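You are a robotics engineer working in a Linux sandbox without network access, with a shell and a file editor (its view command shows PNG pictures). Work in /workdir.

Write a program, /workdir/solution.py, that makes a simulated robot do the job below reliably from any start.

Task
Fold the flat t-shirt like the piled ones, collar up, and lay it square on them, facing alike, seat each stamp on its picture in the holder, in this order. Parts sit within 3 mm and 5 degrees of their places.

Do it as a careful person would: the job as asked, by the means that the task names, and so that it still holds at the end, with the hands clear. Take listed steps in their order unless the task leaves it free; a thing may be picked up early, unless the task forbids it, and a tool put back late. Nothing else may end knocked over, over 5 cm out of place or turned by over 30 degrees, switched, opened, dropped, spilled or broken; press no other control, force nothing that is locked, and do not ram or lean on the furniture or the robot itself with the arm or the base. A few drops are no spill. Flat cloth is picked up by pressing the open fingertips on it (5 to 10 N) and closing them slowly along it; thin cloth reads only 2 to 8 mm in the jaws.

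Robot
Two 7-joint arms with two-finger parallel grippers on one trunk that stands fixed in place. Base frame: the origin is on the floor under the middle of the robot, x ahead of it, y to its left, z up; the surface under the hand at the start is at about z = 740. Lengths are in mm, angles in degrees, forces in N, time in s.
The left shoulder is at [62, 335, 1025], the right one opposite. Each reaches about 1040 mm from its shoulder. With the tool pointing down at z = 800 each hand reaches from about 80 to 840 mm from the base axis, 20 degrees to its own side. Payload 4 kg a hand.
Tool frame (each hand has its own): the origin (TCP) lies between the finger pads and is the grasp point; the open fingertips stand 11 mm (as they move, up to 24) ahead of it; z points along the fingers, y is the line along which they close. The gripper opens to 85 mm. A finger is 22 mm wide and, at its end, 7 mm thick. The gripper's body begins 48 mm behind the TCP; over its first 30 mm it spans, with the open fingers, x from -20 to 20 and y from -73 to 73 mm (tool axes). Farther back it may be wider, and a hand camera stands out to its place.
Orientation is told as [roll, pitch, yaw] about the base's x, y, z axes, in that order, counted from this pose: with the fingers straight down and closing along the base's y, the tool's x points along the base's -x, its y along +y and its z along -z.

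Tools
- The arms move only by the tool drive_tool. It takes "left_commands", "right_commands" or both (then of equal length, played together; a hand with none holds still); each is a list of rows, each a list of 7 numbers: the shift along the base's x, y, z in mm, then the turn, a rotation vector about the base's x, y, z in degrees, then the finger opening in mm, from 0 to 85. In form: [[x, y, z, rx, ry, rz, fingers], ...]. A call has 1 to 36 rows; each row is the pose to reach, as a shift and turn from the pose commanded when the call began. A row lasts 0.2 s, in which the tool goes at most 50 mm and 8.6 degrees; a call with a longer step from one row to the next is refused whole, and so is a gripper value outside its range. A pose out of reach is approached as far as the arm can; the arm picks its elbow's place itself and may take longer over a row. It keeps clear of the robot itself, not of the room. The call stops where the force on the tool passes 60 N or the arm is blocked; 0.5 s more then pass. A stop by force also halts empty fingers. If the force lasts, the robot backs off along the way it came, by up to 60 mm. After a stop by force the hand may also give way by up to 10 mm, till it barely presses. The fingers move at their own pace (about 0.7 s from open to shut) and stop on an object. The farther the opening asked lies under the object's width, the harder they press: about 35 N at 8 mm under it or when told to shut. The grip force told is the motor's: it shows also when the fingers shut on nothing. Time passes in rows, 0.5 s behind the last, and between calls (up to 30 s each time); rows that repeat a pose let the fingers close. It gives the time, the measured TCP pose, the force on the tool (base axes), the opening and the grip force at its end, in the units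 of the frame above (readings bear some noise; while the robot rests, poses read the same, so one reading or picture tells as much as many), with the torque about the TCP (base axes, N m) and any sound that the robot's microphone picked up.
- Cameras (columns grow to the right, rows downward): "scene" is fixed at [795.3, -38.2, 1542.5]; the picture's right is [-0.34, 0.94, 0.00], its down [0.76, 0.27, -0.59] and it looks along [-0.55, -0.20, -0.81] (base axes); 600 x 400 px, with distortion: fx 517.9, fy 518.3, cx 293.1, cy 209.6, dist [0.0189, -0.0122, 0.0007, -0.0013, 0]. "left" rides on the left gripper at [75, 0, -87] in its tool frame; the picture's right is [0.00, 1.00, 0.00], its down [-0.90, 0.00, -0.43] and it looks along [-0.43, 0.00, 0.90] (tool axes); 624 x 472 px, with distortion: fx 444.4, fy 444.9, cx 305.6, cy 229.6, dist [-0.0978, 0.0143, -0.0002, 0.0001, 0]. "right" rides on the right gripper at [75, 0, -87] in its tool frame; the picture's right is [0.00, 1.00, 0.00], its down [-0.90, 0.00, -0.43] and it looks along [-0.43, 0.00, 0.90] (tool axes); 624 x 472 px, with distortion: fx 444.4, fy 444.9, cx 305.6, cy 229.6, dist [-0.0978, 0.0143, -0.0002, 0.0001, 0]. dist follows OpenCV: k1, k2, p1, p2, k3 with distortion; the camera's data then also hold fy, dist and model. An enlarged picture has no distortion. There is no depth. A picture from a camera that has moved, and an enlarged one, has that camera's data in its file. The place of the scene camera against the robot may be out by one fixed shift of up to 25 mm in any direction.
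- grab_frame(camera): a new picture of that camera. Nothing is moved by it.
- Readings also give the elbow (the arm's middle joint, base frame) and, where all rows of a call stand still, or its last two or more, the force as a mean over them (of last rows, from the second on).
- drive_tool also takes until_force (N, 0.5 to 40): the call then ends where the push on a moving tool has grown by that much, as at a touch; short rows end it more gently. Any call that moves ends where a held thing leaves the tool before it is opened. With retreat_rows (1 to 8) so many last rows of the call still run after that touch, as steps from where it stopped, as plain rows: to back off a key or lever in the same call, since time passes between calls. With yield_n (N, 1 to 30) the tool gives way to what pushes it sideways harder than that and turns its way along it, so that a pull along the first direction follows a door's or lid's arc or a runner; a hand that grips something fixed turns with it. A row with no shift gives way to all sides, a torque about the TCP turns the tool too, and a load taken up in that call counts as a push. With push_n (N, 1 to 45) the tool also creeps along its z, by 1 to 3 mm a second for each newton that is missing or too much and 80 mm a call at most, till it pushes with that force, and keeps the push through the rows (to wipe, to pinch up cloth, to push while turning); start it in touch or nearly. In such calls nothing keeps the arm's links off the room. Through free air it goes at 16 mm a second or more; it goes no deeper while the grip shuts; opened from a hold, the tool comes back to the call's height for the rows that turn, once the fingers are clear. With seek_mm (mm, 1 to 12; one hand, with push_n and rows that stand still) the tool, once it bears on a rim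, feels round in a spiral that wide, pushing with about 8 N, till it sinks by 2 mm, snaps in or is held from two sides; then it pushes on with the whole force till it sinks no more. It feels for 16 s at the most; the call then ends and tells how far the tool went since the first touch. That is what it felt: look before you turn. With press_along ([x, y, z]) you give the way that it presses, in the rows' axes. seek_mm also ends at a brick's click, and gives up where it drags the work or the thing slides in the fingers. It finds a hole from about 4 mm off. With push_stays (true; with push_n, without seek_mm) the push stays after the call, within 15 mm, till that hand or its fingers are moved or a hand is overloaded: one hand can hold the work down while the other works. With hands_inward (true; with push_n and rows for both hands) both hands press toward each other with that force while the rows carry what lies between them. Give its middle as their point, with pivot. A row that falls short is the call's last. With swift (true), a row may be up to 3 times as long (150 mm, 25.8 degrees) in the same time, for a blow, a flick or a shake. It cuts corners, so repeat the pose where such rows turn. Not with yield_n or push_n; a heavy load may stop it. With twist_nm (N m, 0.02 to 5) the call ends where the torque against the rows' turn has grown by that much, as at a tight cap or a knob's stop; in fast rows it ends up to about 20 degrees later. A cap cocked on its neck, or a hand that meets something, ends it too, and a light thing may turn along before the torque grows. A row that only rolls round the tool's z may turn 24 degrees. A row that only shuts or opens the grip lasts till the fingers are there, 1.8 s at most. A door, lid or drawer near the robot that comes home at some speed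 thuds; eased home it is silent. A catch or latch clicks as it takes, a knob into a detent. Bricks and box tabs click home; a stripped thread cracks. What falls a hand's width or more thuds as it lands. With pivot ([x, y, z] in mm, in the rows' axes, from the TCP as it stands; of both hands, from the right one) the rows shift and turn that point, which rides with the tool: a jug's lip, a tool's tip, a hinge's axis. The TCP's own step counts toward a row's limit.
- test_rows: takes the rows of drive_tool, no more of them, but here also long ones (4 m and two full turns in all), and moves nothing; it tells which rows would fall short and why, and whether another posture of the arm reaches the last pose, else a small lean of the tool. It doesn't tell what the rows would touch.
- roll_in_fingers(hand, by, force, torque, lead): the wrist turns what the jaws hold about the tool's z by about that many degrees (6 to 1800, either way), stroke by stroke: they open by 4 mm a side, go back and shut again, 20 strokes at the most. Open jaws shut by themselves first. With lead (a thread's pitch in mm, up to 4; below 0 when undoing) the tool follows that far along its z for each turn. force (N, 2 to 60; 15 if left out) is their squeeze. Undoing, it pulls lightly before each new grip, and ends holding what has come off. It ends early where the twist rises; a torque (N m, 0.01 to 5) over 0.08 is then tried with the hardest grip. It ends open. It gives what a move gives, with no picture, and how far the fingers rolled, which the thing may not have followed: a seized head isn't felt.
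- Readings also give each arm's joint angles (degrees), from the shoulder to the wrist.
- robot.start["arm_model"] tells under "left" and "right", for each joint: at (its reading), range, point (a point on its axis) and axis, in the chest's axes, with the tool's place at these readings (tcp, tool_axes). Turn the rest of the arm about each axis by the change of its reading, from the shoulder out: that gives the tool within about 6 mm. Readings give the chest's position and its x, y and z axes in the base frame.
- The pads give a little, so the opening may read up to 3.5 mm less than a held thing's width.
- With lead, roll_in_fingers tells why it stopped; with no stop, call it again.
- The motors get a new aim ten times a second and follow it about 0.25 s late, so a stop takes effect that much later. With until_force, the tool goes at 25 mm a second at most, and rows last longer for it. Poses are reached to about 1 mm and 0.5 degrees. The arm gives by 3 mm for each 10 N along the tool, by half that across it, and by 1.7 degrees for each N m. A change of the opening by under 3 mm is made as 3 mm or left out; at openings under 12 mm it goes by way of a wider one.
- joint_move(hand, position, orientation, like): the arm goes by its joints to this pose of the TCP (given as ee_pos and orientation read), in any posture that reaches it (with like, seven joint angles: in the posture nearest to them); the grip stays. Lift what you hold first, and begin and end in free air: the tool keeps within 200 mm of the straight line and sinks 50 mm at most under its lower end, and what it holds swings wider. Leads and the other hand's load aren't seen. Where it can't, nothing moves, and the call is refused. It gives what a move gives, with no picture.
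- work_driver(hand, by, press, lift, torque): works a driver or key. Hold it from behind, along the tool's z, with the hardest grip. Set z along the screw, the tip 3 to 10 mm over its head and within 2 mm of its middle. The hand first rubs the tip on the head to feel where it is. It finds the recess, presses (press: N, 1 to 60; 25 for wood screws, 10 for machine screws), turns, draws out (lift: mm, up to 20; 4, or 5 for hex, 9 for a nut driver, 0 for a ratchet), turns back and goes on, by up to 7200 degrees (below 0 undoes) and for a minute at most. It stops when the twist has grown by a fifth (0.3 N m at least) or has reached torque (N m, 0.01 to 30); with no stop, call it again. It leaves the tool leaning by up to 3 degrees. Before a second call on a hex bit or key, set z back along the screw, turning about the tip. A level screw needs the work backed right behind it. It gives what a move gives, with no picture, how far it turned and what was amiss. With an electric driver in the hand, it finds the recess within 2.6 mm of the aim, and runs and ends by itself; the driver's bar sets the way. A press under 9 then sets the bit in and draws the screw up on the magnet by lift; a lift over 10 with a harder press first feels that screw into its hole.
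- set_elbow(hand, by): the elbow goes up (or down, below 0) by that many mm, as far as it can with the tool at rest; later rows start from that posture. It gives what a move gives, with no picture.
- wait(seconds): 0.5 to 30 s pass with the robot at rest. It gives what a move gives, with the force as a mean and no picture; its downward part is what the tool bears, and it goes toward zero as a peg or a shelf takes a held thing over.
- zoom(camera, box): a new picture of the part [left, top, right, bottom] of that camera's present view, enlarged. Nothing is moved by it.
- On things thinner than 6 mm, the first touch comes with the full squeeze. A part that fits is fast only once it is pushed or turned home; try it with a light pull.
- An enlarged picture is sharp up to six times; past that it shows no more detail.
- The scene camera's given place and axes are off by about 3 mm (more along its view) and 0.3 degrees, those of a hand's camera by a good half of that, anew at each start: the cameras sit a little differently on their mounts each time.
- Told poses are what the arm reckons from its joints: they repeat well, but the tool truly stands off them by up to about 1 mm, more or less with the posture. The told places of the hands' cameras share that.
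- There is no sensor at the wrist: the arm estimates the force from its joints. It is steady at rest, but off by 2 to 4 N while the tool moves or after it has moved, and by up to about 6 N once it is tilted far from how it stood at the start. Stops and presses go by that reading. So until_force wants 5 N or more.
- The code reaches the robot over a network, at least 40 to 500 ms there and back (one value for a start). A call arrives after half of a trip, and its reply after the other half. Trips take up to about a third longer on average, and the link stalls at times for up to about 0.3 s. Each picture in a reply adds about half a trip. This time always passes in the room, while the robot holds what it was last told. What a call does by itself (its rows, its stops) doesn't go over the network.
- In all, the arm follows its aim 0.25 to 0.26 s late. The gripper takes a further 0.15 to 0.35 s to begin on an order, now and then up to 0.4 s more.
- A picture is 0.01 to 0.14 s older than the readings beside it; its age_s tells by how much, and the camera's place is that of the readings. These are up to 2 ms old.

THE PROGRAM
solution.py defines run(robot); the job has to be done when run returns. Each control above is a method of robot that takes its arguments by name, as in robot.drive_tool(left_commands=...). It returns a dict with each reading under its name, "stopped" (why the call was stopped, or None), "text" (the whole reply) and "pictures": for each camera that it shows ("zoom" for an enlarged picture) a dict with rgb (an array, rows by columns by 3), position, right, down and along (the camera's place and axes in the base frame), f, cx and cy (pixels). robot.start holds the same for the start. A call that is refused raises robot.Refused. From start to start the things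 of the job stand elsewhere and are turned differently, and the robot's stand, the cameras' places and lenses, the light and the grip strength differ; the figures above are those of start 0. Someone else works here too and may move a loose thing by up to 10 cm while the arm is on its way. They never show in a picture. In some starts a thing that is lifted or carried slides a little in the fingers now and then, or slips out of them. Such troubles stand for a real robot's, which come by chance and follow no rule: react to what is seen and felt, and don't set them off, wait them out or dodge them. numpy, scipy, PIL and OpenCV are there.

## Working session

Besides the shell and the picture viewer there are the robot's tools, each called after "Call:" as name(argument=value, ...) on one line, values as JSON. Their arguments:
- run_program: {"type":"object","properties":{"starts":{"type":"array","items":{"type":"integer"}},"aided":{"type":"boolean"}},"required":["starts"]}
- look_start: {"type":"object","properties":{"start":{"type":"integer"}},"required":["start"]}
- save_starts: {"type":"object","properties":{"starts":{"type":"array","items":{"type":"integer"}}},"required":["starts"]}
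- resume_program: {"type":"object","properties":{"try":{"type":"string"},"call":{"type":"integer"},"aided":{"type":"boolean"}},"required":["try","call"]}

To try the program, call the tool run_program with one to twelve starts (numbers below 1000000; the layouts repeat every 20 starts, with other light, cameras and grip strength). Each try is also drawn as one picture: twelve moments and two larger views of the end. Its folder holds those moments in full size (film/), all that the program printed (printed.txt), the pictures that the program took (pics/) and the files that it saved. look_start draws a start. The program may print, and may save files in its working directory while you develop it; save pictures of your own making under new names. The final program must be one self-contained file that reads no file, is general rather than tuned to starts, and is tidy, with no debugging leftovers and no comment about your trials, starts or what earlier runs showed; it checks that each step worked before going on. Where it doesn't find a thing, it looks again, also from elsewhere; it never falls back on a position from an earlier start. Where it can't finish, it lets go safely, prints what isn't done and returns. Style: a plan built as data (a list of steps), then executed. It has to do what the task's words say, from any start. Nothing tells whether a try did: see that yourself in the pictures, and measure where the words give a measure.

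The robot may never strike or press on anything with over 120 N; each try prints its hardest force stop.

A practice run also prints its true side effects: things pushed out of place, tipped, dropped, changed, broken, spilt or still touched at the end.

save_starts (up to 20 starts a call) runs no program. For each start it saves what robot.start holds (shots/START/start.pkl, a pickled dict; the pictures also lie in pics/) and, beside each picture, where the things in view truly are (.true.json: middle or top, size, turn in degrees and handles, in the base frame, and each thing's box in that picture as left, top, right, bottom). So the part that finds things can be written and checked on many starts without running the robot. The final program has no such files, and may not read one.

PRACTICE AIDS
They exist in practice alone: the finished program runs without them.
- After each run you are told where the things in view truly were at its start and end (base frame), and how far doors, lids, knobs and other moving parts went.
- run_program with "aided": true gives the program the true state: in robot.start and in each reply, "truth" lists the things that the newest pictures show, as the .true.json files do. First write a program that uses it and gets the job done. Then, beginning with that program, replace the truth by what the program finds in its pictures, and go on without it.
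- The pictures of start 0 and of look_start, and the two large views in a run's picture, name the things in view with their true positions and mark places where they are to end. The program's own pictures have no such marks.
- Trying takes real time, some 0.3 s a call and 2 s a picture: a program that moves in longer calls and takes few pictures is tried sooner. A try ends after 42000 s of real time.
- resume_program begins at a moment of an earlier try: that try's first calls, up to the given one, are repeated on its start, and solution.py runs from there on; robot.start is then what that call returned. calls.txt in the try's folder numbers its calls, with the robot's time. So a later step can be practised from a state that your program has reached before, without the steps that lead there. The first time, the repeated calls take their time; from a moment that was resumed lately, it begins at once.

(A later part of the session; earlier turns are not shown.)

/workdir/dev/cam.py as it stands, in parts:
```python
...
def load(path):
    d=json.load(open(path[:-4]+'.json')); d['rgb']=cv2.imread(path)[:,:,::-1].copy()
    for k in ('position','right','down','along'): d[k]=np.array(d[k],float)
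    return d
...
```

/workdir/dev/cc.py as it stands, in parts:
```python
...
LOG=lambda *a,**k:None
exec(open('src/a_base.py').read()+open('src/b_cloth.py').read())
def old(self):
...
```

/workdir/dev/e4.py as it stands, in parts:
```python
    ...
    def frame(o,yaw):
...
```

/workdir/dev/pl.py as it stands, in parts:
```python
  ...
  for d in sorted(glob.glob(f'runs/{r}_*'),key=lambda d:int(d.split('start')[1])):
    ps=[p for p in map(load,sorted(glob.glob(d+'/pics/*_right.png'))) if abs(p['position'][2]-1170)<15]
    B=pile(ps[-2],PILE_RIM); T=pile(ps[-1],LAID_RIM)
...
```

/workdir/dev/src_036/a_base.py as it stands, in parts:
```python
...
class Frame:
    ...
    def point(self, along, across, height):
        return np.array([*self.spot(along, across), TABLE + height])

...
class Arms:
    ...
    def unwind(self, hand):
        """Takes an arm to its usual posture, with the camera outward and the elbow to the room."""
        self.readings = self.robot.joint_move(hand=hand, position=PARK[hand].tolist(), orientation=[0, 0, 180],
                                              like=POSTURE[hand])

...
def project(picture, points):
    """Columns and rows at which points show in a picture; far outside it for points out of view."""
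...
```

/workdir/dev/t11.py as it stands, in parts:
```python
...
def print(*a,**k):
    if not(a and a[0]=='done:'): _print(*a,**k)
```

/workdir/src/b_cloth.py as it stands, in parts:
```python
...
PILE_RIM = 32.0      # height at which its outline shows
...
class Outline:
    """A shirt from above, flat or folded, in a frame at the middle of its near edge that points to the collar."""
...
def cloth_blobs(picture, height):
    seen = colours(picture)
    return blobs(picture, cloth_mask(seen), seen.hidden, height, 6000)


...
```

Call:
run_program(starts=[285,286,287,288,289,290,291,292,293,294,295,296])

```text
start 285: the program ran to its end; ended at 273 s after 146 calls; force stops 0; side effects: none; picture: runs/039_start285/film.png
truly, at the start (base frame, mm): stamped yellow t-shirt middle [481.0, 70.0, 742.0], its own corners (two of the hem, then the upper outer ends) [[250.0, 237.0, 742.0], [250.0, -96.0, 742.0], [596.0, -182.0, 743.0], [596.0, 322.0, 743.0]], the middle of its top edge [684.0, 70.0, 742.0], 100% lying open; wooden coffee stamp middle [275.0, -162.0, 749.0], turned -122.0 degrees; wooden cup stamp middle [366.0, -188.0, 749.0], turned -78.0 degrees; wooden steam stamp middle [437.0, -157.0, 749.0], turned -69.0 degrees; folded yellow t-shirt middle [346.0, -345.0, 771.0], turned -92.0 degrees; folded yellow t-shirt middle [356.0, -344.0, 750.0], turned -95.0 degrees; blue stamp holder middle [560.0, -350.0, 747.0], turned -90.0 degrees; brown ink cube middle [670.0, -400.0, 749.0], turned -90.0 degrees
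truly, at the end (base frame, mm): stamped yellow t-shirt middle [340.0, -341.0, 794.0], its own corners (two of the hem, then the upper outer ends) [[445.0, -263.0, 790.0], [447.0, -375.0, 788.0], [375.0, -303.0, 790.0], [370.0, -392.0, 791.0]], the middle of its top edge [451.0, -348.0, 784.0], 27% lying open; wooden coffee stamp middle [560.0, -351.0, 757.0], turned -90.0 degrees; wooden cup stamp middle [560.0, -413.0, 757.0], turned -90.0 degrees; wooden steam stamp middle [560.0, -288.0, 757.0], turned -91.0 degrees; folded yellow t-shirt middle [346.0, -345.0, 771.0], turned -92.0 degrees; folded yellow t-shirt middle [356.0, -344.0, 750.0], turned -95.0 degrees; blue stamp holder middle [560.0, -350.0, 747.0], turned -90.0 degrees; brown ink cube middle [670.0, -400.0, 749.0], turned -90.0 degrees
done: find the pile and the shirt
done: fold the shirt's left side under
done: fold the shirt's right side under
done: fold the shirt in half onto the pile
laid shirt: edges within 19 mm and size within 20 mm of the pile's, collar 15 mm off its middle
done: check the shirt on the pile
done: take the left hand aside
done: read the pictures in the holder
done: find the stamps
done: seat the stamp of the right pocket
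done: seat the stamp of the middle pocket
done: seat the stamp of the left pocket
done: check the stamps in the holder
done: take the hands clear

start 286: the program ran to its end; ended at 266 s after 136 calls; force stops 0; side effects: none; picture: runs/039_start286/film.png
truly, at the start (base frame, mm): stamped yellow t-shirt middle [591.0, 140.0, 742.0], its own corners (two of the hem, then the upper outer ends) [[370.0, 320.0, 742.0], [350.0, -13.0, 742.0], [691.0, -119.0, 743.0], [720.0, 385.0, 743.0]], the middle of its top edge [794.0, 128.0, 742.0], 100% lying open; wooden coffee stamp middle [366.0, -186.0, 749.0], turned -71.0 degrees; wooden cup stamp middle [435.0, -152.0, 749.0], turned -93.0 degrees; wooden steam stamp middle [546.0, -167.0, 749.0], turned -73.0 degrees; folded yellow t-shirt middle [458.0, -348.0, 771.0], turned -89.0 degrees; folded yellow t-shirt middle [468.0, -344.0, 750.0], turned -92.0 degrees; blue stamp holder middle [660.0, -350.0, 747.0], turned -90.0 degrees; brown ink cube middle [770.0, -400.0, 749.0], turned -90.0 degrees
truly, at the end (base frame, mm): stamped yellow t-shirt middle [455.0, -346.0, 795.0], its own corners (two of the hem, then the upper outer ends) [[570.0, -304.0, 789.0], [556.0, -366.0, 788.0], [489.0, -291.0, 797.0], [474.0, -394.0, 790.0]], the middle of its top edge [565.0, -355.0, 785.0], 24% lying open; wooden coffee stamp middle [659.0, -350.0, 757.0], turned -90.0 degrees; wooden cup stamp middle [660.0, -412.0, 757.0], turned -91.0 degrees; wooden steam stamp middle [659.0, -287.0, 757.0], turned -90.0 degrees; folded yellow t-shirt middle [458.0, -348.0, 771.0], turned -89.0 degrees; folded yellow t-shirt middle [468.0, -344.0, 750.0], turned -92.0 degrees; blue stamp holder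 middle [660.0, -350.0, 747.0], turned -90.0 degrees
done: find the pile and the shirt
done: fold the shirt's left side under
done: fold the shirt's right side under
done: fold the shirt in half onto the pile
laid shirt: edges within 9 mm and size within 6 mm of the pile's, collar 9 mm off its middle
done: check the shirt on the pile
done: take the left hand aside
done: read the pictures in the holder
done: find the stamps
done: seat the stamp of the right pocket
done: seat the stamp of the middle pocket
done: seat the stamp of the left pocket
done: check the stamps in the holder
done: take the hands clear

start 287: the program ran to its end; ended at 259 s after 149 calls; force stops 0; side effects: none; picture: runs/039_start287/film.png
truly, at the start (base frame, mm): stamped yellow t-shirt middle [516.0, 129.0, 742.0], its own corners (two of the hem, then the upper outer ends) [[276.0, 283.0, 742.0], [294.0, -49.0, 742.0], [644.0, -116.0, 743.0], [617.0, 387.0, 743.0]], the middle of its top edge [719.0, 140.0, 742.0], 100% lying open; wooden coffee stamp middle [324.0, -187.0, 749.0], turned -81.0 degrees; wooden cup stamp middle [393.0, -164.0, 749.0], turned -81.0 degrees; wooden steam stamp middle [477.0, -127.0, 749.0], turned -92.0 degrees; folded yellow t-shirt middle [390.0, -349.0, 771.0], turned -88.0 degrees; folded yellow t-shirt middle [400.0, -344.0, 750.0], turned -91.0 degrees; blue stamp holder middle [610.0, -350.0, 747.0], turned -90.0 degrees; brown ink cube middle [720.0, -400.0, 749.0], turned -90.0 degrees
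truly, at the end (base frame, mm): stamped yellow t-shirt middle [386.0, -347.0, 796.0], its own corners (two of the hem, then the upper outer ends) [[501.0, -310.0, 787.0], [481.0, -373.0, 799.0], [421.0, -292.0, 795.0], [409.0, -386.0, 793.0]], the middle of its top edge [497.0, -344.0, 788.0], 24% lying open; wooden coffee stamp middle [609.0, -350.0, 757.0], turned -90.0 degrees; wooden cup stamp middle [610.0, -412.0, 757.0], turned -91.0 degrees; wooden steam stamp middle [610.0, -289.0, 757.0], turned -90.0 degrees; folded yellow t-shirt middle [390.0, -349.0, 771.0], turned -88.0 degrees; folded yellow t-shirt middle [400.0, -344.0, 750.0], turned -91.0 degrees; blue stamp holder middle [610.0, -350.0, 747.0], turned -90.0 degrees; brown ink cube middle [720.0, -400.0, 749.0], turned -90.0 degrees
done: find the pile and the shirt
done: fold the shirt's left side under
done: fold the shirt's right side under
done: fold the shirt in half onto the pile
laid shirt: edges within 6 mm and size within 8 mm of the pile's, collar 1 mm off its middle
done: check the shirt on the pile
done: take the left hand aside
done: read the pictures in the holder
done: find the stamps
done: seat the stamp of the right pocket
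done: seat the stamp of the middle pocket
trying again: the fingers met something beside the stamp
done: seat the stamp of the left pocket
done: check the stamps in the holder
done: take the hands clear

start 288: the program ran to its end; ended at 283 s after 160 calls; force stops 0; side effects: none; picture: runs/039_start288/film.png
truly, at the start (base frame, mm): stamped yellow t-shirt middle [481.0, 70.0, 742.0], its own corners (two of the hem, then the upper outer ends) [[250.0, 237.0, 742.0], [250.0, -96.0, 742.0], [596.0, -182.0, 743.0], [596.0, 322.0, 743.0]], the middle of its top edge [684.0, 70.0, 742.0], 100% lying open; wooden coffee stamp middle [246.0, -189.0, 749.0], turned -91.0 degrees; wooden cup stamp middle [349.0, -174.0, 749.0], turned -61.0 degrees; wooden steam stamp middle [450.0, -151.0, 749.0], turned -95.0 degrees; blue stamp holder middle [560.0, -350.0, 747.0], turned -90.0 degrees; folded yellow t-shirt middle [358.0, -347.0, 771.0], turned -94.0 degrees; folded yellow t-shirt middle [368.0, -348.0, 750.0], turned -97.0 degrees; brown ink cube middle [670.0, -400.0, 749.0], turned -90.0 degrees
truly, at the end (base frame, mm): stamped yellow t-shirt middle [353.0, -343.0, 796.0], its own corners (two of the hem, then the upper outer ends) [[464.0, -277.0, 781.0], [446.0, -367.0, 790.0], [394.0, -300.0, 798.0], [369.0, -408.0, 797.0]], the middle of its top edge [463.0, -356.0, 783.0], 25% lying open; wooden coffee stamp middle [560.0, -351.0, 757.0], turned -90.0 degrees; wooden cup stamp middle [561.0, -412.0, 757.0], turned -91.0 degrees; wooden steam stamp middle [561.0, -287.0, 757.0], turned -90.0 degrees; folded yellow t-shirt middle [358.0, -347.0, 771.0], turned -94.0 degrees; folded yellow t-shirt middle [368.0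, -348.0, 750.0], turned -97.0 degrees; blue stamp holder middle [561.0, -350.0, 747.0], turned -90.0 degrees; brown ink cube middle [670.0, -400.0, 749.0], turned -90.0 degrees
done: find the pile and the shirt
done: fold the shirt's left side under
done: fold the shirt's right side under
done: fold the shirt in half onto the pile
laid shirt: edges within 14 mm and size within 8 mm of the pile's, collar 11 mm off its middle
done: check the shirt on the pile
done: take the left hand aside
done: read the pictures in the holder
done: find the stamps
done: seat the stamp of the right pocket
done: seat the stamp of the middle pocket
trying again: the fingers missed the stamp
done: seat the stamp of the left pocket
done: check the stamps in the holder
done: take the hands clear

start 289: the program ran to its end; ended at 247 s after 136 calls; force stops 0; side effects: none; picture: runs/039_start289/film.png
truly, at the start (base frame, mm): stamped yellow t-shirt middle [481.0, 70.0, 742.0], its own corners (two of the hem, then the upper outer ends) [[250.0, 237.0, 742.0], [250.0, -96.0, 742.0], [596.0, -182.0, 743.0], [596.0, 322.0, 743.0]], the middle of its top edge [684.0, 70.0, 742.0], 100% lying open; wooden coffee stamp middle [274.0, -144.0, 749.0], turned -102.0 degrees; wooden cup stamp middle [348.0, -166.0, 749.0], turned -93.0 degrees; wooden steam stamp middle [461.0, -179.0, 749.0], turned -79.0 degrees; folded yellow t-shirt middle [347.0, -354.0, 771.0], turned -87.0 degrees; folded yellow t-shirt middle [359.0, -348.0, 750.0], turned -89.0 degrees; blue stamp holder middle [560.0, -350.0, 747.0], turned -90.0 degrees; brown ink cube middle [670.0, -400.0, 749.0], turned -90.0 degrees
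truly, at the end (base frame, mm): stamped yellow t-shirt middle [345.0, -351.0, 797.0], its own corners (two of the hem, then the upper outer ends) [[442.0, -318.0, 786.0], [444.0, -365.0, 788.0], [374.0, -300.0, 795.0], [391.0, -383.0, 792.0]], the middle of its top edge [455.0, -347.0, 784.0], 24% lying open; wooden coffee stamp middle [560.0, -351.0, 757.0], turned -89.0 degrees; wooden cup stamp middle [560.0, -412.0, 757.0], turned -90.0 degrees; wooden steam stamp middle [561.0, -288.0, 757.0], turned -90.0 degrees; folded yellow t-shirt middle [347.0, -354.0, 771.0], turned -87.0 degrees; folded yellow t-shirt middle [359.0, -348.0, 750.0], turned -89.0 degrees; blue stamp holder middle [560.0, -350.0, 747.0], turned -90.0 degrees; brown ink cube middle [670.0, -400.0, 749.0], turned -90.0 degrees
done: find the pile and the shirt
done: fold the shirt's left side under
done: fold the shirt's right side under
done: fold the shirt in half onto the pile
laid shirt: edges within 10 mm and size within 12 mm of the pile's, collar 1 mm off its middle
done: check the shirt on the pile
done: take the left hand aside
done: read the pictures in the holder
done: find the stamps
done: seat the stamp of the right pocket
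done: seat the stamp of the middle pocket
done: seat the stamp of the left pocket
done: check the stamps in the holder
done: take the hands clear

start 290: the program ran to its end; ended at 323 s after 153 calls; force stops 0; side effects: none; picture: runs/039_start290/film.png
truly, at the start (base frame, mm): stamped yellow t-shirt middle [581.0, 70.0, 742.0], its own corners (two of the hem, then the upper outer ends) [[349.0, 237.0, 742.0], [350.0, -96.0, 742.0], [696.0, -182.0, 743.0], [696.0, 323.0, 743.0]], the middle of its top edge [784.0, 70.0, 742.0], 100% lying open; wooden coffee stamp middle [348.0, -139.0, 749.0], turned -85.0 degrees; wooden cup stamp middle [425.0, -146.0, 749.0], turned -100.0 degrees; wooden steam stamp middle [544.0, -186.0, 749.0], turned -110.0 degrees; folded yellow t-shirt middle [447.0, -357.0, 771.0], turned -91.0 degrees; folded yellow t-shirt middle [458.0, -356.0, 750.0], turned -94.0 degrees; blue stamp holder middle [660.0, -350.0, 747.0], turned -90.0 degrees; brown ink cube middle [770.0, -400.0, 749.0], turned -90.0 degrees
truly, at the end (base frame, mm): stamped yellow t-shirt middle [447.0, -353.0, 796.0], its own corners (two of the hem, then the upper outer ends) [[552.0, -321.0, 795.0], [544.0, -384.0, 789.0], [479.0, -309.0, 795.0], [495.0, -371.0, 790.0]], the middle of its top edge [557.0, -352.0, 787.0], 25% lying open; wooden coffee stamp middle [661.0, -350.0, 757.0], turned -90.0 degrees; wooden cup stamp middle [661.0, -412.0, 757.0], turned -90.0 degrees; wooden steam stamp middle [660.0, -287.0, 757.0], turned -90.0 degrees; folded yellow t-shirt middle [447.0, -357.0, 771.0], turned -91.0 degrees; folded yellow t-shirt middle [458.0, -356.0, 750.0], turned -94.0 degrees; blue stamp holder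 middle [661.0, -350.0, 747.0], turned -90.0 degrees
done: find the pile and the shirt
done: fold the shirt's left side under
done: fold the shirt's right side under
done: fold the shirt in half onto the pile
laid shirt: edges within 10 mm and size within 9 mm of the pile's, collar 7 mm off its middle
done: check the shirt on the pile
done: take the left hand aside
done: read the pictures in the holder
done: find the stamps
done: seat the stamp of the right pocket
done: seat the stamp of the middle pocket
trying again: a move ended early: stopped in row 11 (right hand): the held thing left the tool; the commanded pose is now the measured one
done: seat the stamp of the left pocket
done: check the stamps in the holder
done: take the hands clear

start 291: the program ran to its end; ended at 305 s after 162 calls; force stops 0; side effects: none; picture: runs/039_start291/film.png
truly, at the start (base frame, mm): stamped yellow t-shirt middle [481.0, 20.0, 742.0], its own corners (two of the hem, then the upper outer ends) [[250.0, 187.0, 742.0], [250.0, -146.0, 742.0], [596.0, -232.0, 743.0], [596.0, 272.0, 743.0]], the middle of its top edge [684.0, 20.0, 742.0], 100% lying open; wooden coffee stamp middle [288.0, -182.0, 749.0], turned -113.0 degrees; wooden cup stamp middle [368.0, -222.0, 749.0], turned -92.0 degrees; wooden steam stamp middle [451.0, -185.0, 749.0], turned -74.0 degrees; folded yellow t-shirt middle [355.0, -395.0, 771.0], turned -93.0 degrees; folded yellow t-shirt middle [365.0, -395.0, 750.0], turned -96.0 degrees; blue stamp holder middle [560.0, -400.0, 747.0], turned -90.0 degrees; brown ink cube middle [670.0, -450.0, 749.0], turned -90.0 degrees
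truly, at the end (base frame, mm): stamped yellow t-shirt middle [351.0, -389.0, 794.0], its own corners (two of the hem, then the upper outer ends) [[458.0, -356.0, 790.0], [455.0, -412.0, 794.0], [377.0, -332.0, 795.0], [384.0, -443.0, 790.0]], the middle of its top edge [462.0, -386.0, 792.0], 25% lying open; wooden coffee stamp middle [560.0, -400.0, 757.0], turned -91.0 degrees; wooden cup stamp middle [560.0, -463.0, 757.0], turned -90.0 degrees; wooden steam stamp middle [560.0, -338.0, 757.0], turned -91.0 degrees; folded yellow t-shirt middle [355.0, -395.0, 771.0], turned -93.0 degrees; folded yellow t-shirt middle [365.0, -395.0, 750.0], turned -96.0 degrees; blue stamp holder middle [559.0, -400.0, 747.0], turned -90.0 degrees; brown ink cube middle [670.0, -450.0, 749.0], turned -90.0 degrees
done: find the pile and the shirt
done: fold the shirt's left side under
done: fold the shirt's right side under
done: fold the shirt in half onto the pile
laid shirt: edges within 11 mm and size within 14 mm of the pile's, collar 2 mm off its middle
done: check the shirt on the pile
done: take the left hand aside
done: read the pictures in the holder
done: find the stamps
done: seat the stamp of the right pocket
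trying again: the fingers missed the stamp
done: seat the stamp of the middle pocket
done: seat the stamp of the left pocket
done: check the stamps in the holder
done: take the hands clear

start 292: the program ran to its end; ended at 269 s after 156 calls; force stops 0; side effects: none; picture: runs/039_start292/film.png
truly, at the start (base frame, mm): stamped yellow t-shirt middle [512.0, 135.0, 742.0], its own corners (two of the hem, then the upper outer ends) [[293.0, 317.0, 742.0], [270.0, -15.0, 742.0], [609.0, -125.0, 743.0], [644.0, 378.0, 743.0]], the middle of its top edge [714.0, 121.0, 742.0], 100% lying open; wooden coffee stamp middle [267.0, -190.0, 749.0], turned -83.0 degrees; wooden cup stamp middle [365.0, -167.0, 749.0], turned -82.0 degrees; wooden steam stamp middle [444.0, -188.0, 749.0], turned -104.0 degrees; folded yellow t-shirt middle [363.0, -362.0, 771.0], turned -90.0 degrees; folded yellow t-shirt middle [373.0, -359.0, 750.0], turned -93.0 degrees; blue stamp holder middle [560.0, -350.0, 747.0], turned -90.0 degrees; brown ink cube middle [670.0, -400.0, 749.0], turned -90.0 degrees
truly, at the end (base frame, mm): stamped yellow t-shirt middle [361.0, -354.0, 797.0], its own corners (two of the hem, then the upper outer ends) [[465.0, -274.0, 790.0], [466.0, -380.0, 792.0], [391.0, -306.0, 796.0], [397.0, -395.0, 791.0]], the middle of its top edge [471.0, -359.0, 786.0], 25% lying open; wooden coffee stamp middle [560.0, -350.0, 757.0], turned -89.0 degrees; wooden cup stamp middle [561.0, -411.0, 757.0], turned -90.0 degrees; wooden steam stamp middle [561.0, -289.0, 757.0], turned -90.0 degrees; folded yellow t-shirt middle [361.0, -362.0, 771.0], turned -90.0 degrees; folded yellow t-shirt middle [371.0, -359.0, 750.0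], turned -92.0 degrees; blue stamp holder middle [560.0, -350.0, 747.0], turned -90.0 degrees; brown ink cube middle [670.0, -400.0, 749.0], turned -90.0 degrees
done: find the pile and the shirt
done: fold the shirt's left side under
done: fold the shirt's right side under
done: fold the shirt in half onto the pile
laid shirt: edges within 9 mm and size within 10 mm of the pile's, collar 6 mm off its middle
done: check the shirt on the pile
done: take the left hand aside
done: read the pictures in the holder
done: find the stamps
done: seat the stamp of the right pocket
trying again: the fingers missed the stamp
done: seat the stamp of the middle pocket
done: seat the stamp of the left pocket
done: check the stamps in the holder
done: take the hands clear

start 293: the program ran to its end; ended at 259 s after 134 calls; force stops 0; side effects: none; picture: runs/039_start293/film.png
truly, at the start (base frame, mm): stamped yellow t-shirt middle [518.0, 138.0, 742.0], its own corners (two of the hem, then the upper outer ends) [[275.0, 287.0, 742.0], [299.0, -45.0, 742.0], [650.0, -106.0, 743.0], [615.0, 397.0, 743.0]], the middle of its top edge [720.0, 152.0, 742.0], 100% lying open; wooden coffee stamp middle [268.0, -141.0, 749.0], turned -85.0 degrees; wooden cup stamp middle [347.0, -145.0, 749.0], turned -64.0 degrees; wooden steam stamp middle [473.0, -170.0, 749.0], turned -89.0 degrees; blue stamp holder middle [560.0, -350.0, 747.0], turned -90.0 degrees; folded yellow t-shirt middle [352.0, -358.0, 771.0], turned -91.0 degrees; folded yellow t-shirt middle [362.0, -356.0, 750.0], turned -94.0 degrees; brown ink cube middle [670.0, -400.0, 749.0], turned -90.0 degrees
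truly, at the end (base frame, mm): stamped yellow t-shirt middle [348.0, -361.0, 796.0], its own corners (two of the hem, then the upper outer ends) [[458.0, -331.0, 785.0], [449.0, -375.0, 786.0], [418.0, -321.0, 796.0], [389.0, -394.0, 792.0]], the middle of its top edge [454.0, -377.0, 787.0], 24% lying open; wooden coffee stamp middle [561.0, -350.0, 757.0], turned -90.0 degrees; wooden cup stamp middle [561.0, -412.0, 757.0], turned -90.0 degrees; wooden steam stamp middle [560.0, -288.0, 757.0], turned -90.0 degrees; folded yellow t-shirt middle [352.0, -358.0, 771.0], turned -91.0 degrees; folded yellow t-shirt middle [362.0, -356.0, 750.0], turned -94.0 degrees; blue stamp holder middle [560.0, -350.0, 747.0], turned -90.0 degrees; brown ink cube middle [670.0, -400.0, 749.0], turned -90.0 degrees
done: find the pile and the shirt
done: fold the shirt's left side under
done: fold the shirt's right side under
done: fold the shirt in half onto the pile
laid shirt: edges within 11 mm and size within 8 mm of the pile's, collar 6 mm off its middle
done: check the shirt on the pile
done: take the left hand aside
done: read the pictures in the holder
done: find the stamps
done: seat the stamp of the right pocket
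done: seat the stamp of the middle pocket
done: seat the stamp of the left pocket
done: check the stamps in the holder
done: take the hands clear

start 294: the program ran to its end; ended at 268 s after 160 calls; force stops 0; side effects: none; picture: runs/039_start294/film.png
truly, at the start (base frame, mm): stamped yellow t-shirt middle [481.0, 70.0, 742.0], its own corners (two of the hem, then the upper outer ends) [[249.0, 237.0, 742.0], [250.0, -96.0, 742.0], [596.0, -182.0, 743.0], [596.0, 323.0, 743.0]], the middle of its top edge [684.0, 70.0, 742.0], 100% lying open; wooden coffee stamp middle [285.0, -183.0, 749.0], turned -100.0 degrees; wooden cup stamp middle [355.0, -182.0, 749.0], turned -99.0 degrees; wooden steam stamp middle [433.0, -148.0, 749.0], turned -110.0 degrees; folded yellow t-shirt middle [349.0, -344.0, 771.0], turned -90.0 degrees; blue stamp holder middle [560.0, -350.0, 747.0], turned -90.0 degrees; folded yellow t-shirt middle [359.0, -340.0, 750.0], turned -92.0 degrees; brown ink cube middle [670.0, -400.0, 749.0], turned -90.0 degrees
truly, at the end (base frame, mm): stamped yellow t-shirt middle [342.0, -341.0, 795.0], its own corners (two of the hem, then the upper outer ends) [[446.0, -295.0, 787.0], [434.0, -354.0, 790.0], [378.0, -290.0, 794.0], [363.0, -403.0, 794.0]], the middle of its top edge [454.0, -336.0, 783.0], 24% lying open; wooden coffee stamp middle [559.0, -349.0, 757.0], turned -90.0 degrees; wooden cup stamp middle [559.0, -411.0, 757.0], turned -90.0 degrees; wooden steam stamp middle [560.0, -288.0, 757.0], turned -91.0 degrees; folded yellow t-shirt middle [349.0, -344.0, 771.0], turned -90.0 degrees; folded yellow t-shirt middle [359.0, -340.0, 750.0], turned -92.0 degrees; blue stamp holder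 middle [560.0, -350.0, 747.0], turned -90.0 degrees; brown ink cube middle [670.0, -400.0, 749.0], turned -90.0 degrees
done: find the pile and the shirt
done: fold the shirt's left side under
done: fold the shirt's right side under
done: fold the shirt in half onto the pile
laid shirt: edges within 7 mm and size within 7 mm of the pile's, collar 1 mm off its middle
done: check the shirt on the pile
done: take the left hand aside
done: read the pictures in the holder
done: find the stamps
done: seat the stamp of the right pocket
done: seat the stamp of the middle pocket
trying again: the fingers missed the stamp
done: seat the stamp of the left pocket
done: check the stamps in the holder
done: take the hands clear

start 295: the program ran to its end; ended at 248 s after 147 calls; force stops 0; side effects: none; picture: runs/039_start295/film.png
truly, at the start (base frame, mm): stamped yellow t-shirt middle [465.0, 82.0, 742.0], its own corners (two of the hem, then the upper outer ends) [[219.0, 226.0, 742.0], [250.0, -105.0, 742.0], [601.0, -159.0, 743.0], [556.0, 343.0, 743.0]], the middle of its top edge [667.0, 100.0, 742.0], 100% lying open; wooden coffee stamp middle [256.0, -214.0, 749.0], turned -87.0 degrees; wooden cup stamp middle [361.0, -210.0, 749.0], turned -103.0 degrees; wooden steam stamp middle [461.0, -181.0, 749.0], turned -89.0 degrees; folded yellow t-shirt middle [365.0, -405.0, 771.0], turned -89.0 degrees; folded yellow t-shirt middle [375.0, -400.0, 750.0], turned -91.0 degrees; blue stamp holder middle [560.0, -400.0, 747.0], turned -90.0 degrees; brown ink cube middle [670.0, -450.0, 749.0], turned -90.0 degrees
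truly, at the end (base frame, mm): stamped yellow t-shirt middle [361.0, -400.0, 797.0], its own corners (two of the hem, then the upper outer ends) [[469.0, -372.0, 792.0], [458.0, -419.0, 793.0], [404.0, -343.0, 801.0], [400.0, -447.0, 795.0]], the middle of its top edge [470.0, -401.0, 790.0], 24% lying open; wooden coffee stamp middle [560.0, -400.0, 757.0], turned -90.0 degrees; wooden cup stamp middle [560.0, -462.0, 757.0], turned -90.0 degrees; wooden steam stamp middle [561.0, -338.0, 757.0], turned -90.0 degrees; folded yellow t-shirt middle [365.0, -405.0, 771.0], turned -89.0 degrees; folded yellow t-shirt middle [375.0, -400.0, 750.0], turned -91.0 degrees; blue stamp holder middle [560.0, -400.0, 747.0], turned -90.0 degrees; brown ink cube middle [670.0, -450.0, 749.0], turned -90.0 degrees
done: find the pile and the shirt
done: fold the shirt's left side under
done: fold the shirt's right side under
done: fold the shirt in half onto the pile
laid shirt: edges within 4 mm and size within 4 mm of the pile's, collar 0 mm off its middle
done: check the shirt on the pile
done: take the left hand aside
done: read the pictures in the holder
done: find the stamps
done: seat the stamp of the right pocket
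done: seat the stamp of the middle pocket
done: seat the stamp of the left pocket
done: check the stamps in the holder
done: take the hands clear

start 296: the program ran to its end; ended at 319 s after 151 calls; force stops 0; side effects: none; picture: runs/039_start296/film.png
truly, at the start (base frame, mm): stamped yellow t-shirt middle [518.0, 141.0, 742.0], its own corners (two of the hem, then the upper outer ends) [[289.0, 312.0, 742.0], [284.0, -21.0, 742.0], [628.0, -113.0, 743.0], [637.0, 391.0, 743.0]], the middle of its top edge [721.0, 138.0, 742.0], 100% lying open; wooden coffee stamp middle [311.0, -168.0, 749.0], turned -76.0 degrees; wooden cup stamp middle [397.0, -143.0, 749.0], turned -69.0 degrees; wooden steam stamp middle [515.0, -126.0, 749.0], turned -93.0 degrees; folded yellow t-shirt middle [396.0, -346.0, 771.0], turned -88.0 degrees; folded yellow t-shirt middle [406.0, -342.0, 750.0], turned -91.0 degrees; blue stamp holder middle [610.0, -350.0, 747.0], turned -90.0 degrees; brown ink cube middle [720.0, -400.0, 749.0], turned -90.0 degrees
truly, at the end (base frame, mm): stamped yellow t-shirt middle [392.0, -348.0, 796.0], its own corners (two of the hem, then the upper outer ends) [[489.0, -291.0, 786.0], [495.0, -353.0, 793.0], [423.0, -298.0, 799.0], [419.0, -390.0, 793.0]], the middle of its top edge [505.0, -350.0, 792.0], 24% lying open; wooden coffee stamp middle [610.0, -350.0, 757.0], turned -90.0 degrees; wooden cup stamp middle [611.0, -411.0, 757.0], turned -89.0 degrees; wooden steam stamp middle [611.0, -288.0, 757.0], turned -89.0 degrees; folded yellow t-shirt middle [396.0, -346.0, 771.0], turned -88.0 degrees; folded yellow t-shirt middle [406.0, -342.0, 750.0], turned -91.0 degrees; blue stamp holder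 middle [610.0, -349.0, 747.0], turned -90.0 degrees; brown ink cube middle [720.0, -400.0, 749.0], turned -90.0 degrees
done: find the pile and the shirt
done: fold the shirt's left side under
done: fold the shirt's right side under
done: fold the shirt in half onto the pile
laid shirt: edges within 10 mm and size within 12 mm of the pile's, collar 5 mm off its middle
done: check the shirt on the pile
done: take the left hand aside
done: read the pictures in the holder
done: find the stamps
done: seat the stamp of the right pocket
trying again: a move ended early: stopped in row 6 (right hand): the held thing left the tool; the commanded pose is now the measured one
done: seat the stamp of the middle pocket
done: seat the stamp of the left pocket
done: check the stamps in the holder
done: take the hands clear
```

```bash
cd /workdir && python3 dev/ev3.py 039
```

```text
285   L1 90 | L  79 R  88 W 168 | flare  30  10 | max 200 min 164 len 249 | v 112  -89 u -13  8 | col -15 ang  4.9
286   L1 87 | L  80 R  80 W 159 | flare  27   2 | max 182 min 159 len 230 | v  93  -89 u  2  9 | col  -9 ang -1.0
287   L1 80 | L  75 R  75 W 151 | flare  16  12 | max 176 min 159 len 234 | v  89  -86 u -2  6 | col   1 ang -0.0
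288   L1 81 | L  73 R  77 W 149 | flare  34   7 | max 192 min 156 len 232 | v 106  -86 u -0  5 | col -11 ang  2.5
289   L1 86 | L  70 R  80 W 149 | flare  11   9 | max 177 min 158 len 238 | v  91  -87 u -3 10 | col   1 ang -0.5
290   L1 88 | L  79 R  84 W 162 | flare   5  16 | max 177 min 158 len 235 | v  92  -85 u -0 10 | col   7 ang -0.3
291   L1 84 | L  76 R  86 W 161 | flare  12  18 | max 188 min 161 len 242 | v 103  -85 u -5 11 | col   2 ang  3.7
292   L1 87 | L  82 R  81 W 163 | flare  14  12 | max 187 min 162 len 239 | v 101  -86 u -3  9 | col  -6 ang  2.6
293   L1 86 | L  78 R  75 W 152 | flare  30  11 | max 192 min 162 len 228 | v  89 -103 u  0  2 | col  -6 ang -4.6
294   L1 85 | L  73 R  84 W 157 | flare  14   5 | max 176 min 157 len 231 | v  91  -85 u -3  2 | col  -1 ang  0.1
295   L1 85 | L  77 R  78 W 155 | flare  16  13 | max 181 min 163 len 229 | v  91  -90 u -1  4 | col   0 ang -1.4
296   L1 84 | L  72 R  83 W 154 | flare  21   4 | max 181 min 163 len 240 | v  88  -93 u -3 10 | col  -5 ang -1.1
039 mean [ 85.2  76.2  80.8 156.8  19.2  10.  184.2 160.1 235.5  95.5 -88.7  -2.6   7.1  -3.5   0.4]
039 sd   [2.7 3.6 4.1 5.6 8.6 4.6 7.4 2.5 6.1 7.5 4.9 3.7 3.1 6.  2.5]
```

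View /workdir/dev/m.jpg

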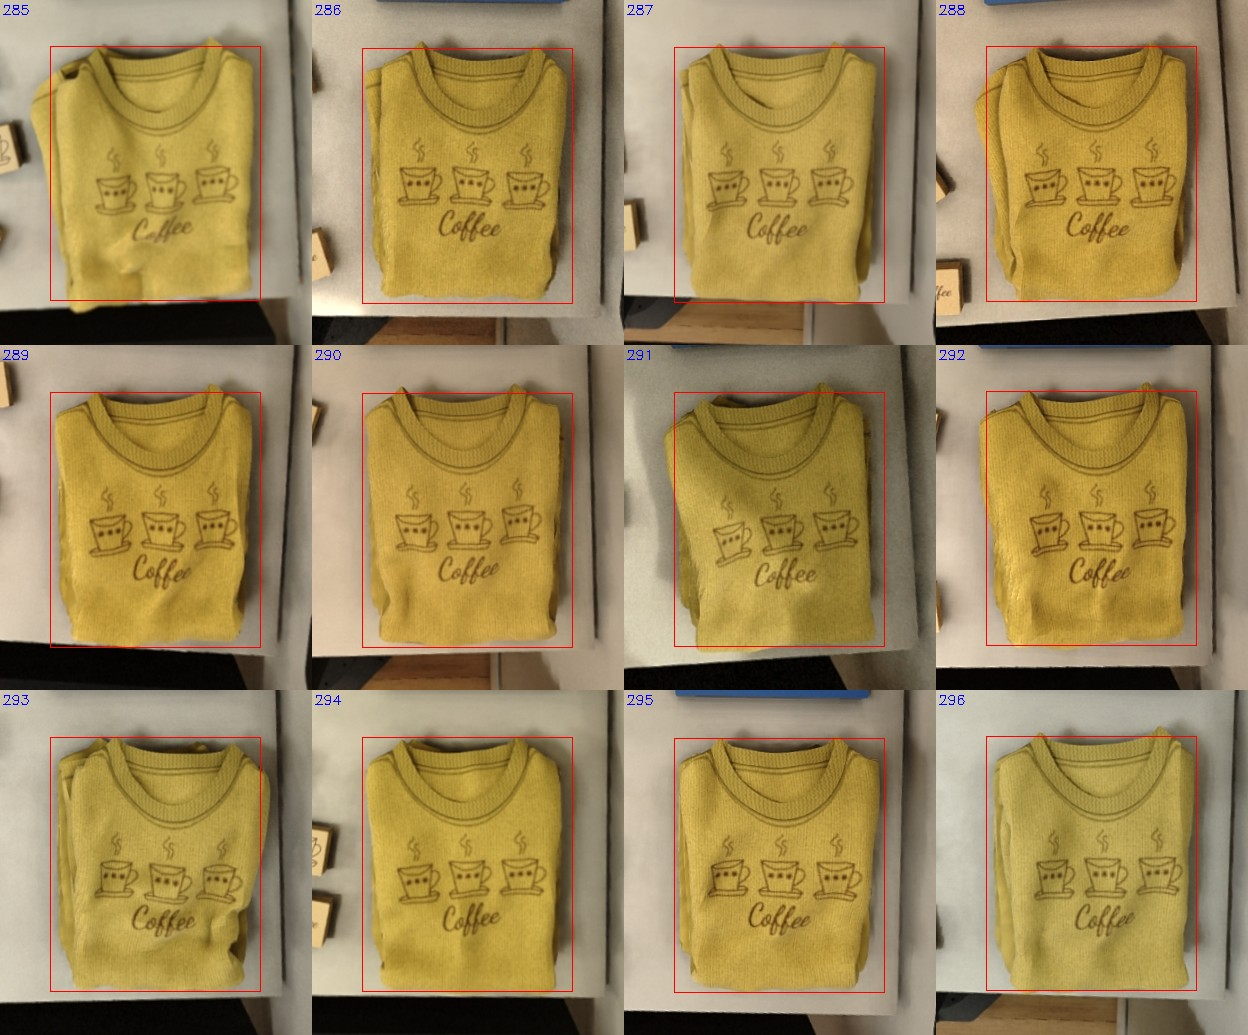

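```bash
cd /workdir; ls runs/039_start285 runs/038_start257; ls shots/0/pics | head; python3 - <<'EOF'
import json,glob
f=sorted(glob.glob('/workdir/shots/0/pics/*scene*.true.json'))[0]
for t in json.load(open(f)) if isinstance(json.load(open(f)),list) else json.load(open(f)).items():
    print(str(t)[:600])
EOF
```

```text
runs/038_start257:
calls.txt
dbg.txt
film
film.png
pics
printed.txt
solution.py

runs/039_start285:
calls.txt
film
film.png
pics
printed.txt
solution.py
000_left.json
000_left.png
000_left.true.json
000_right.json
000_right.png
000_right.true.json
000_scene.json
000_scene.png
000_scene.true.json
('time_s', 0.0)
('things', [{'name': 'stamped yellow t-shirt', 'centre': [465.0, 134.0, 742.0], 'corners': [[227.0, 291.0, 742.0], [240.0, -41.0, 742.0], [590.0, -113.0, 743.0], [569.0, 391.0, 743.0]], 'top_z': 748.0, 'own_corners': [[227.0, 291.0, 742.0], [240.0, -41.0, 742.0], [590.0, -113.0, 743.0], [569.0, 391.0, 743.0]], 'lies_open': 1.0, 'neck': [668.0, 143.0, 742.0], 'box': [283, 240, 587, 421]}, {'name': 'wooden coffee stamp', 'centre': [284.0, -156.0, 749.0], 'size': [45.0, 45.0, 19.0], 'yaw': -69.0, 'tilt': 0, 'foot_top_z': [740.0, 759.0], 'box': [310, 226, 336, 252]}, {'name': 'wooden cup stamp', '
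```

View /workdir/dev/s.jpg

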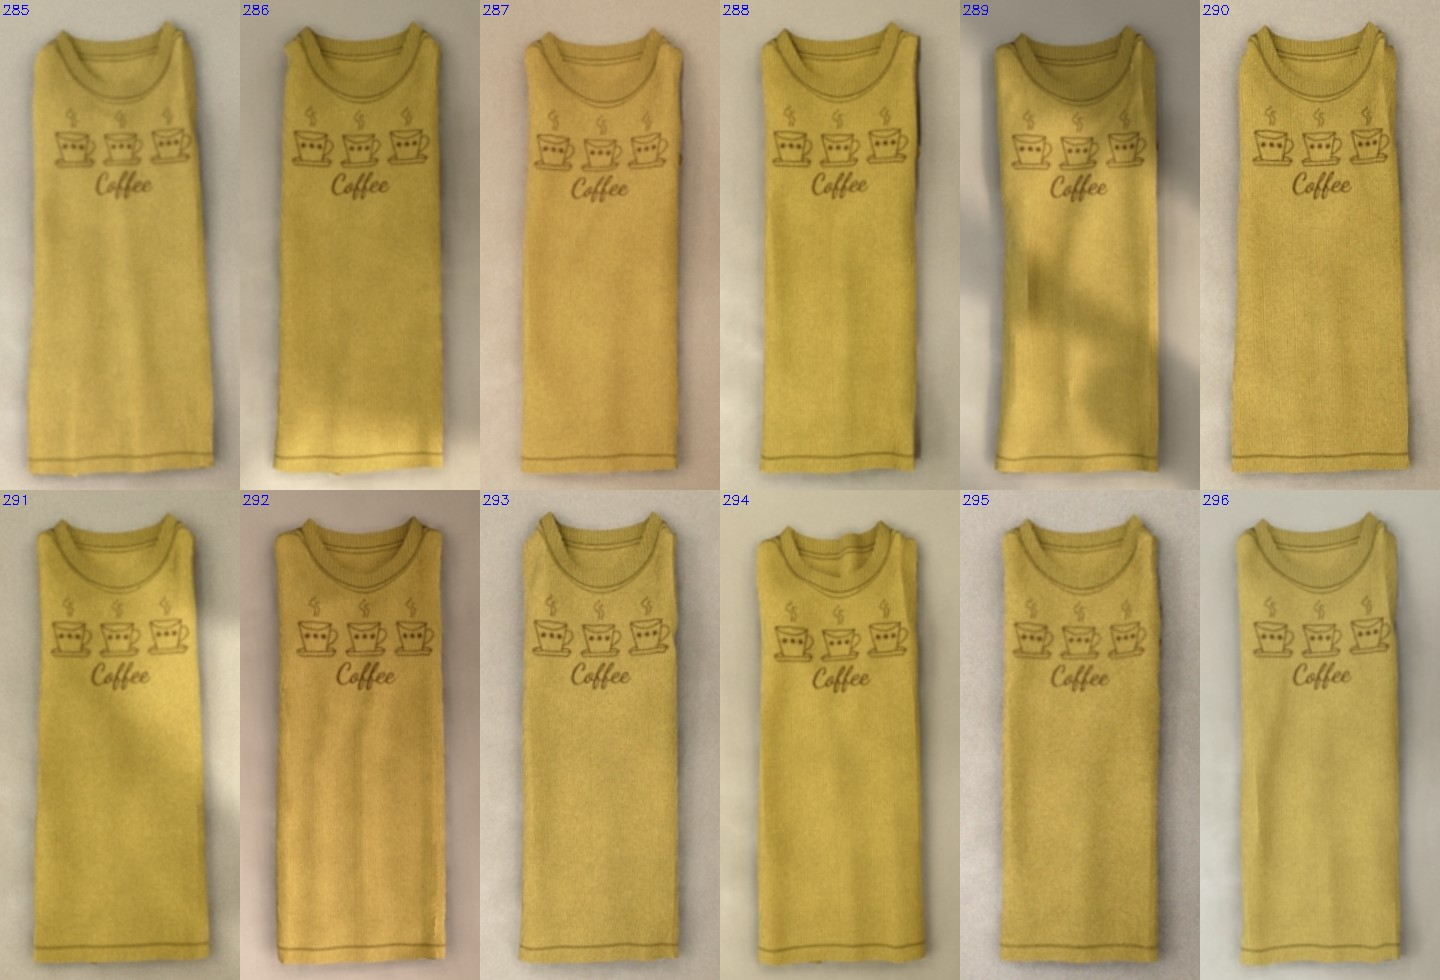

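```bash
cd /workdir && cat > dev/corner.py <<'EOF'
import sys,glob; sys.path.insert(0,'dev')
from cam import load
LOG=lambda *a,**k:None
exec(open('src/a_base.py').read()+open('src/b_cloth.py').read())
def pile(p,h):
    b=[b for b in cloth_blobs(p,h) if not b.cut and b.area>25000 and np.ptp(b.rim,axis=0).max()<340]
    return Outline(b[0]) if b else None
rows=[]
for d in sys.argv[1:]:
    d='runs/'+d
    fs=sorted(glob.glob(d+'/pics/*_right.png')); P=[load(f) for f in fs]
    idx=[i for i,p in enumerate(P) if abs(p['position'][2]-1170)<15]
    B=pile(P[idx[-2]],PILE_RIM); c=B.frame.point(200,80,50)
    tiles=[]
    cands=[P[idx[-1]]]+[p for p in P[idx[-1]+1:] if (project(p,c)>60).all() and (project(p,c)<[560,400]).all()][:3]
    for p in cands[:3]:
        x,y=project(p,c); s=p['f']/((c-p['position'])@p['along'])*70
        M=np.array([[150/s,0,150-x*150/s],[0,150/s,150-y*150/s]])
        tiles.append(cv2.warpAffine(p['rgb'],M,(300,300),flags=cv2.INTER_CUBIC))
    while len(tiles)<3: tiles.append(np.zeros((300,300,3),np.uint8))
    im=np.vstack(tiles).copy(); cv2.putText(im,d[5:],(2,14),0,.5,(255,0,0),1); rows.append(im)
cv2.imwrite('dev/c.jpg',np.hstack(rows)[...,::-1])
EOF
python3 dev/corner.py 039_start285 039_start288 039_start286 039_start293 038_start270
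```

```text
(no output)
```

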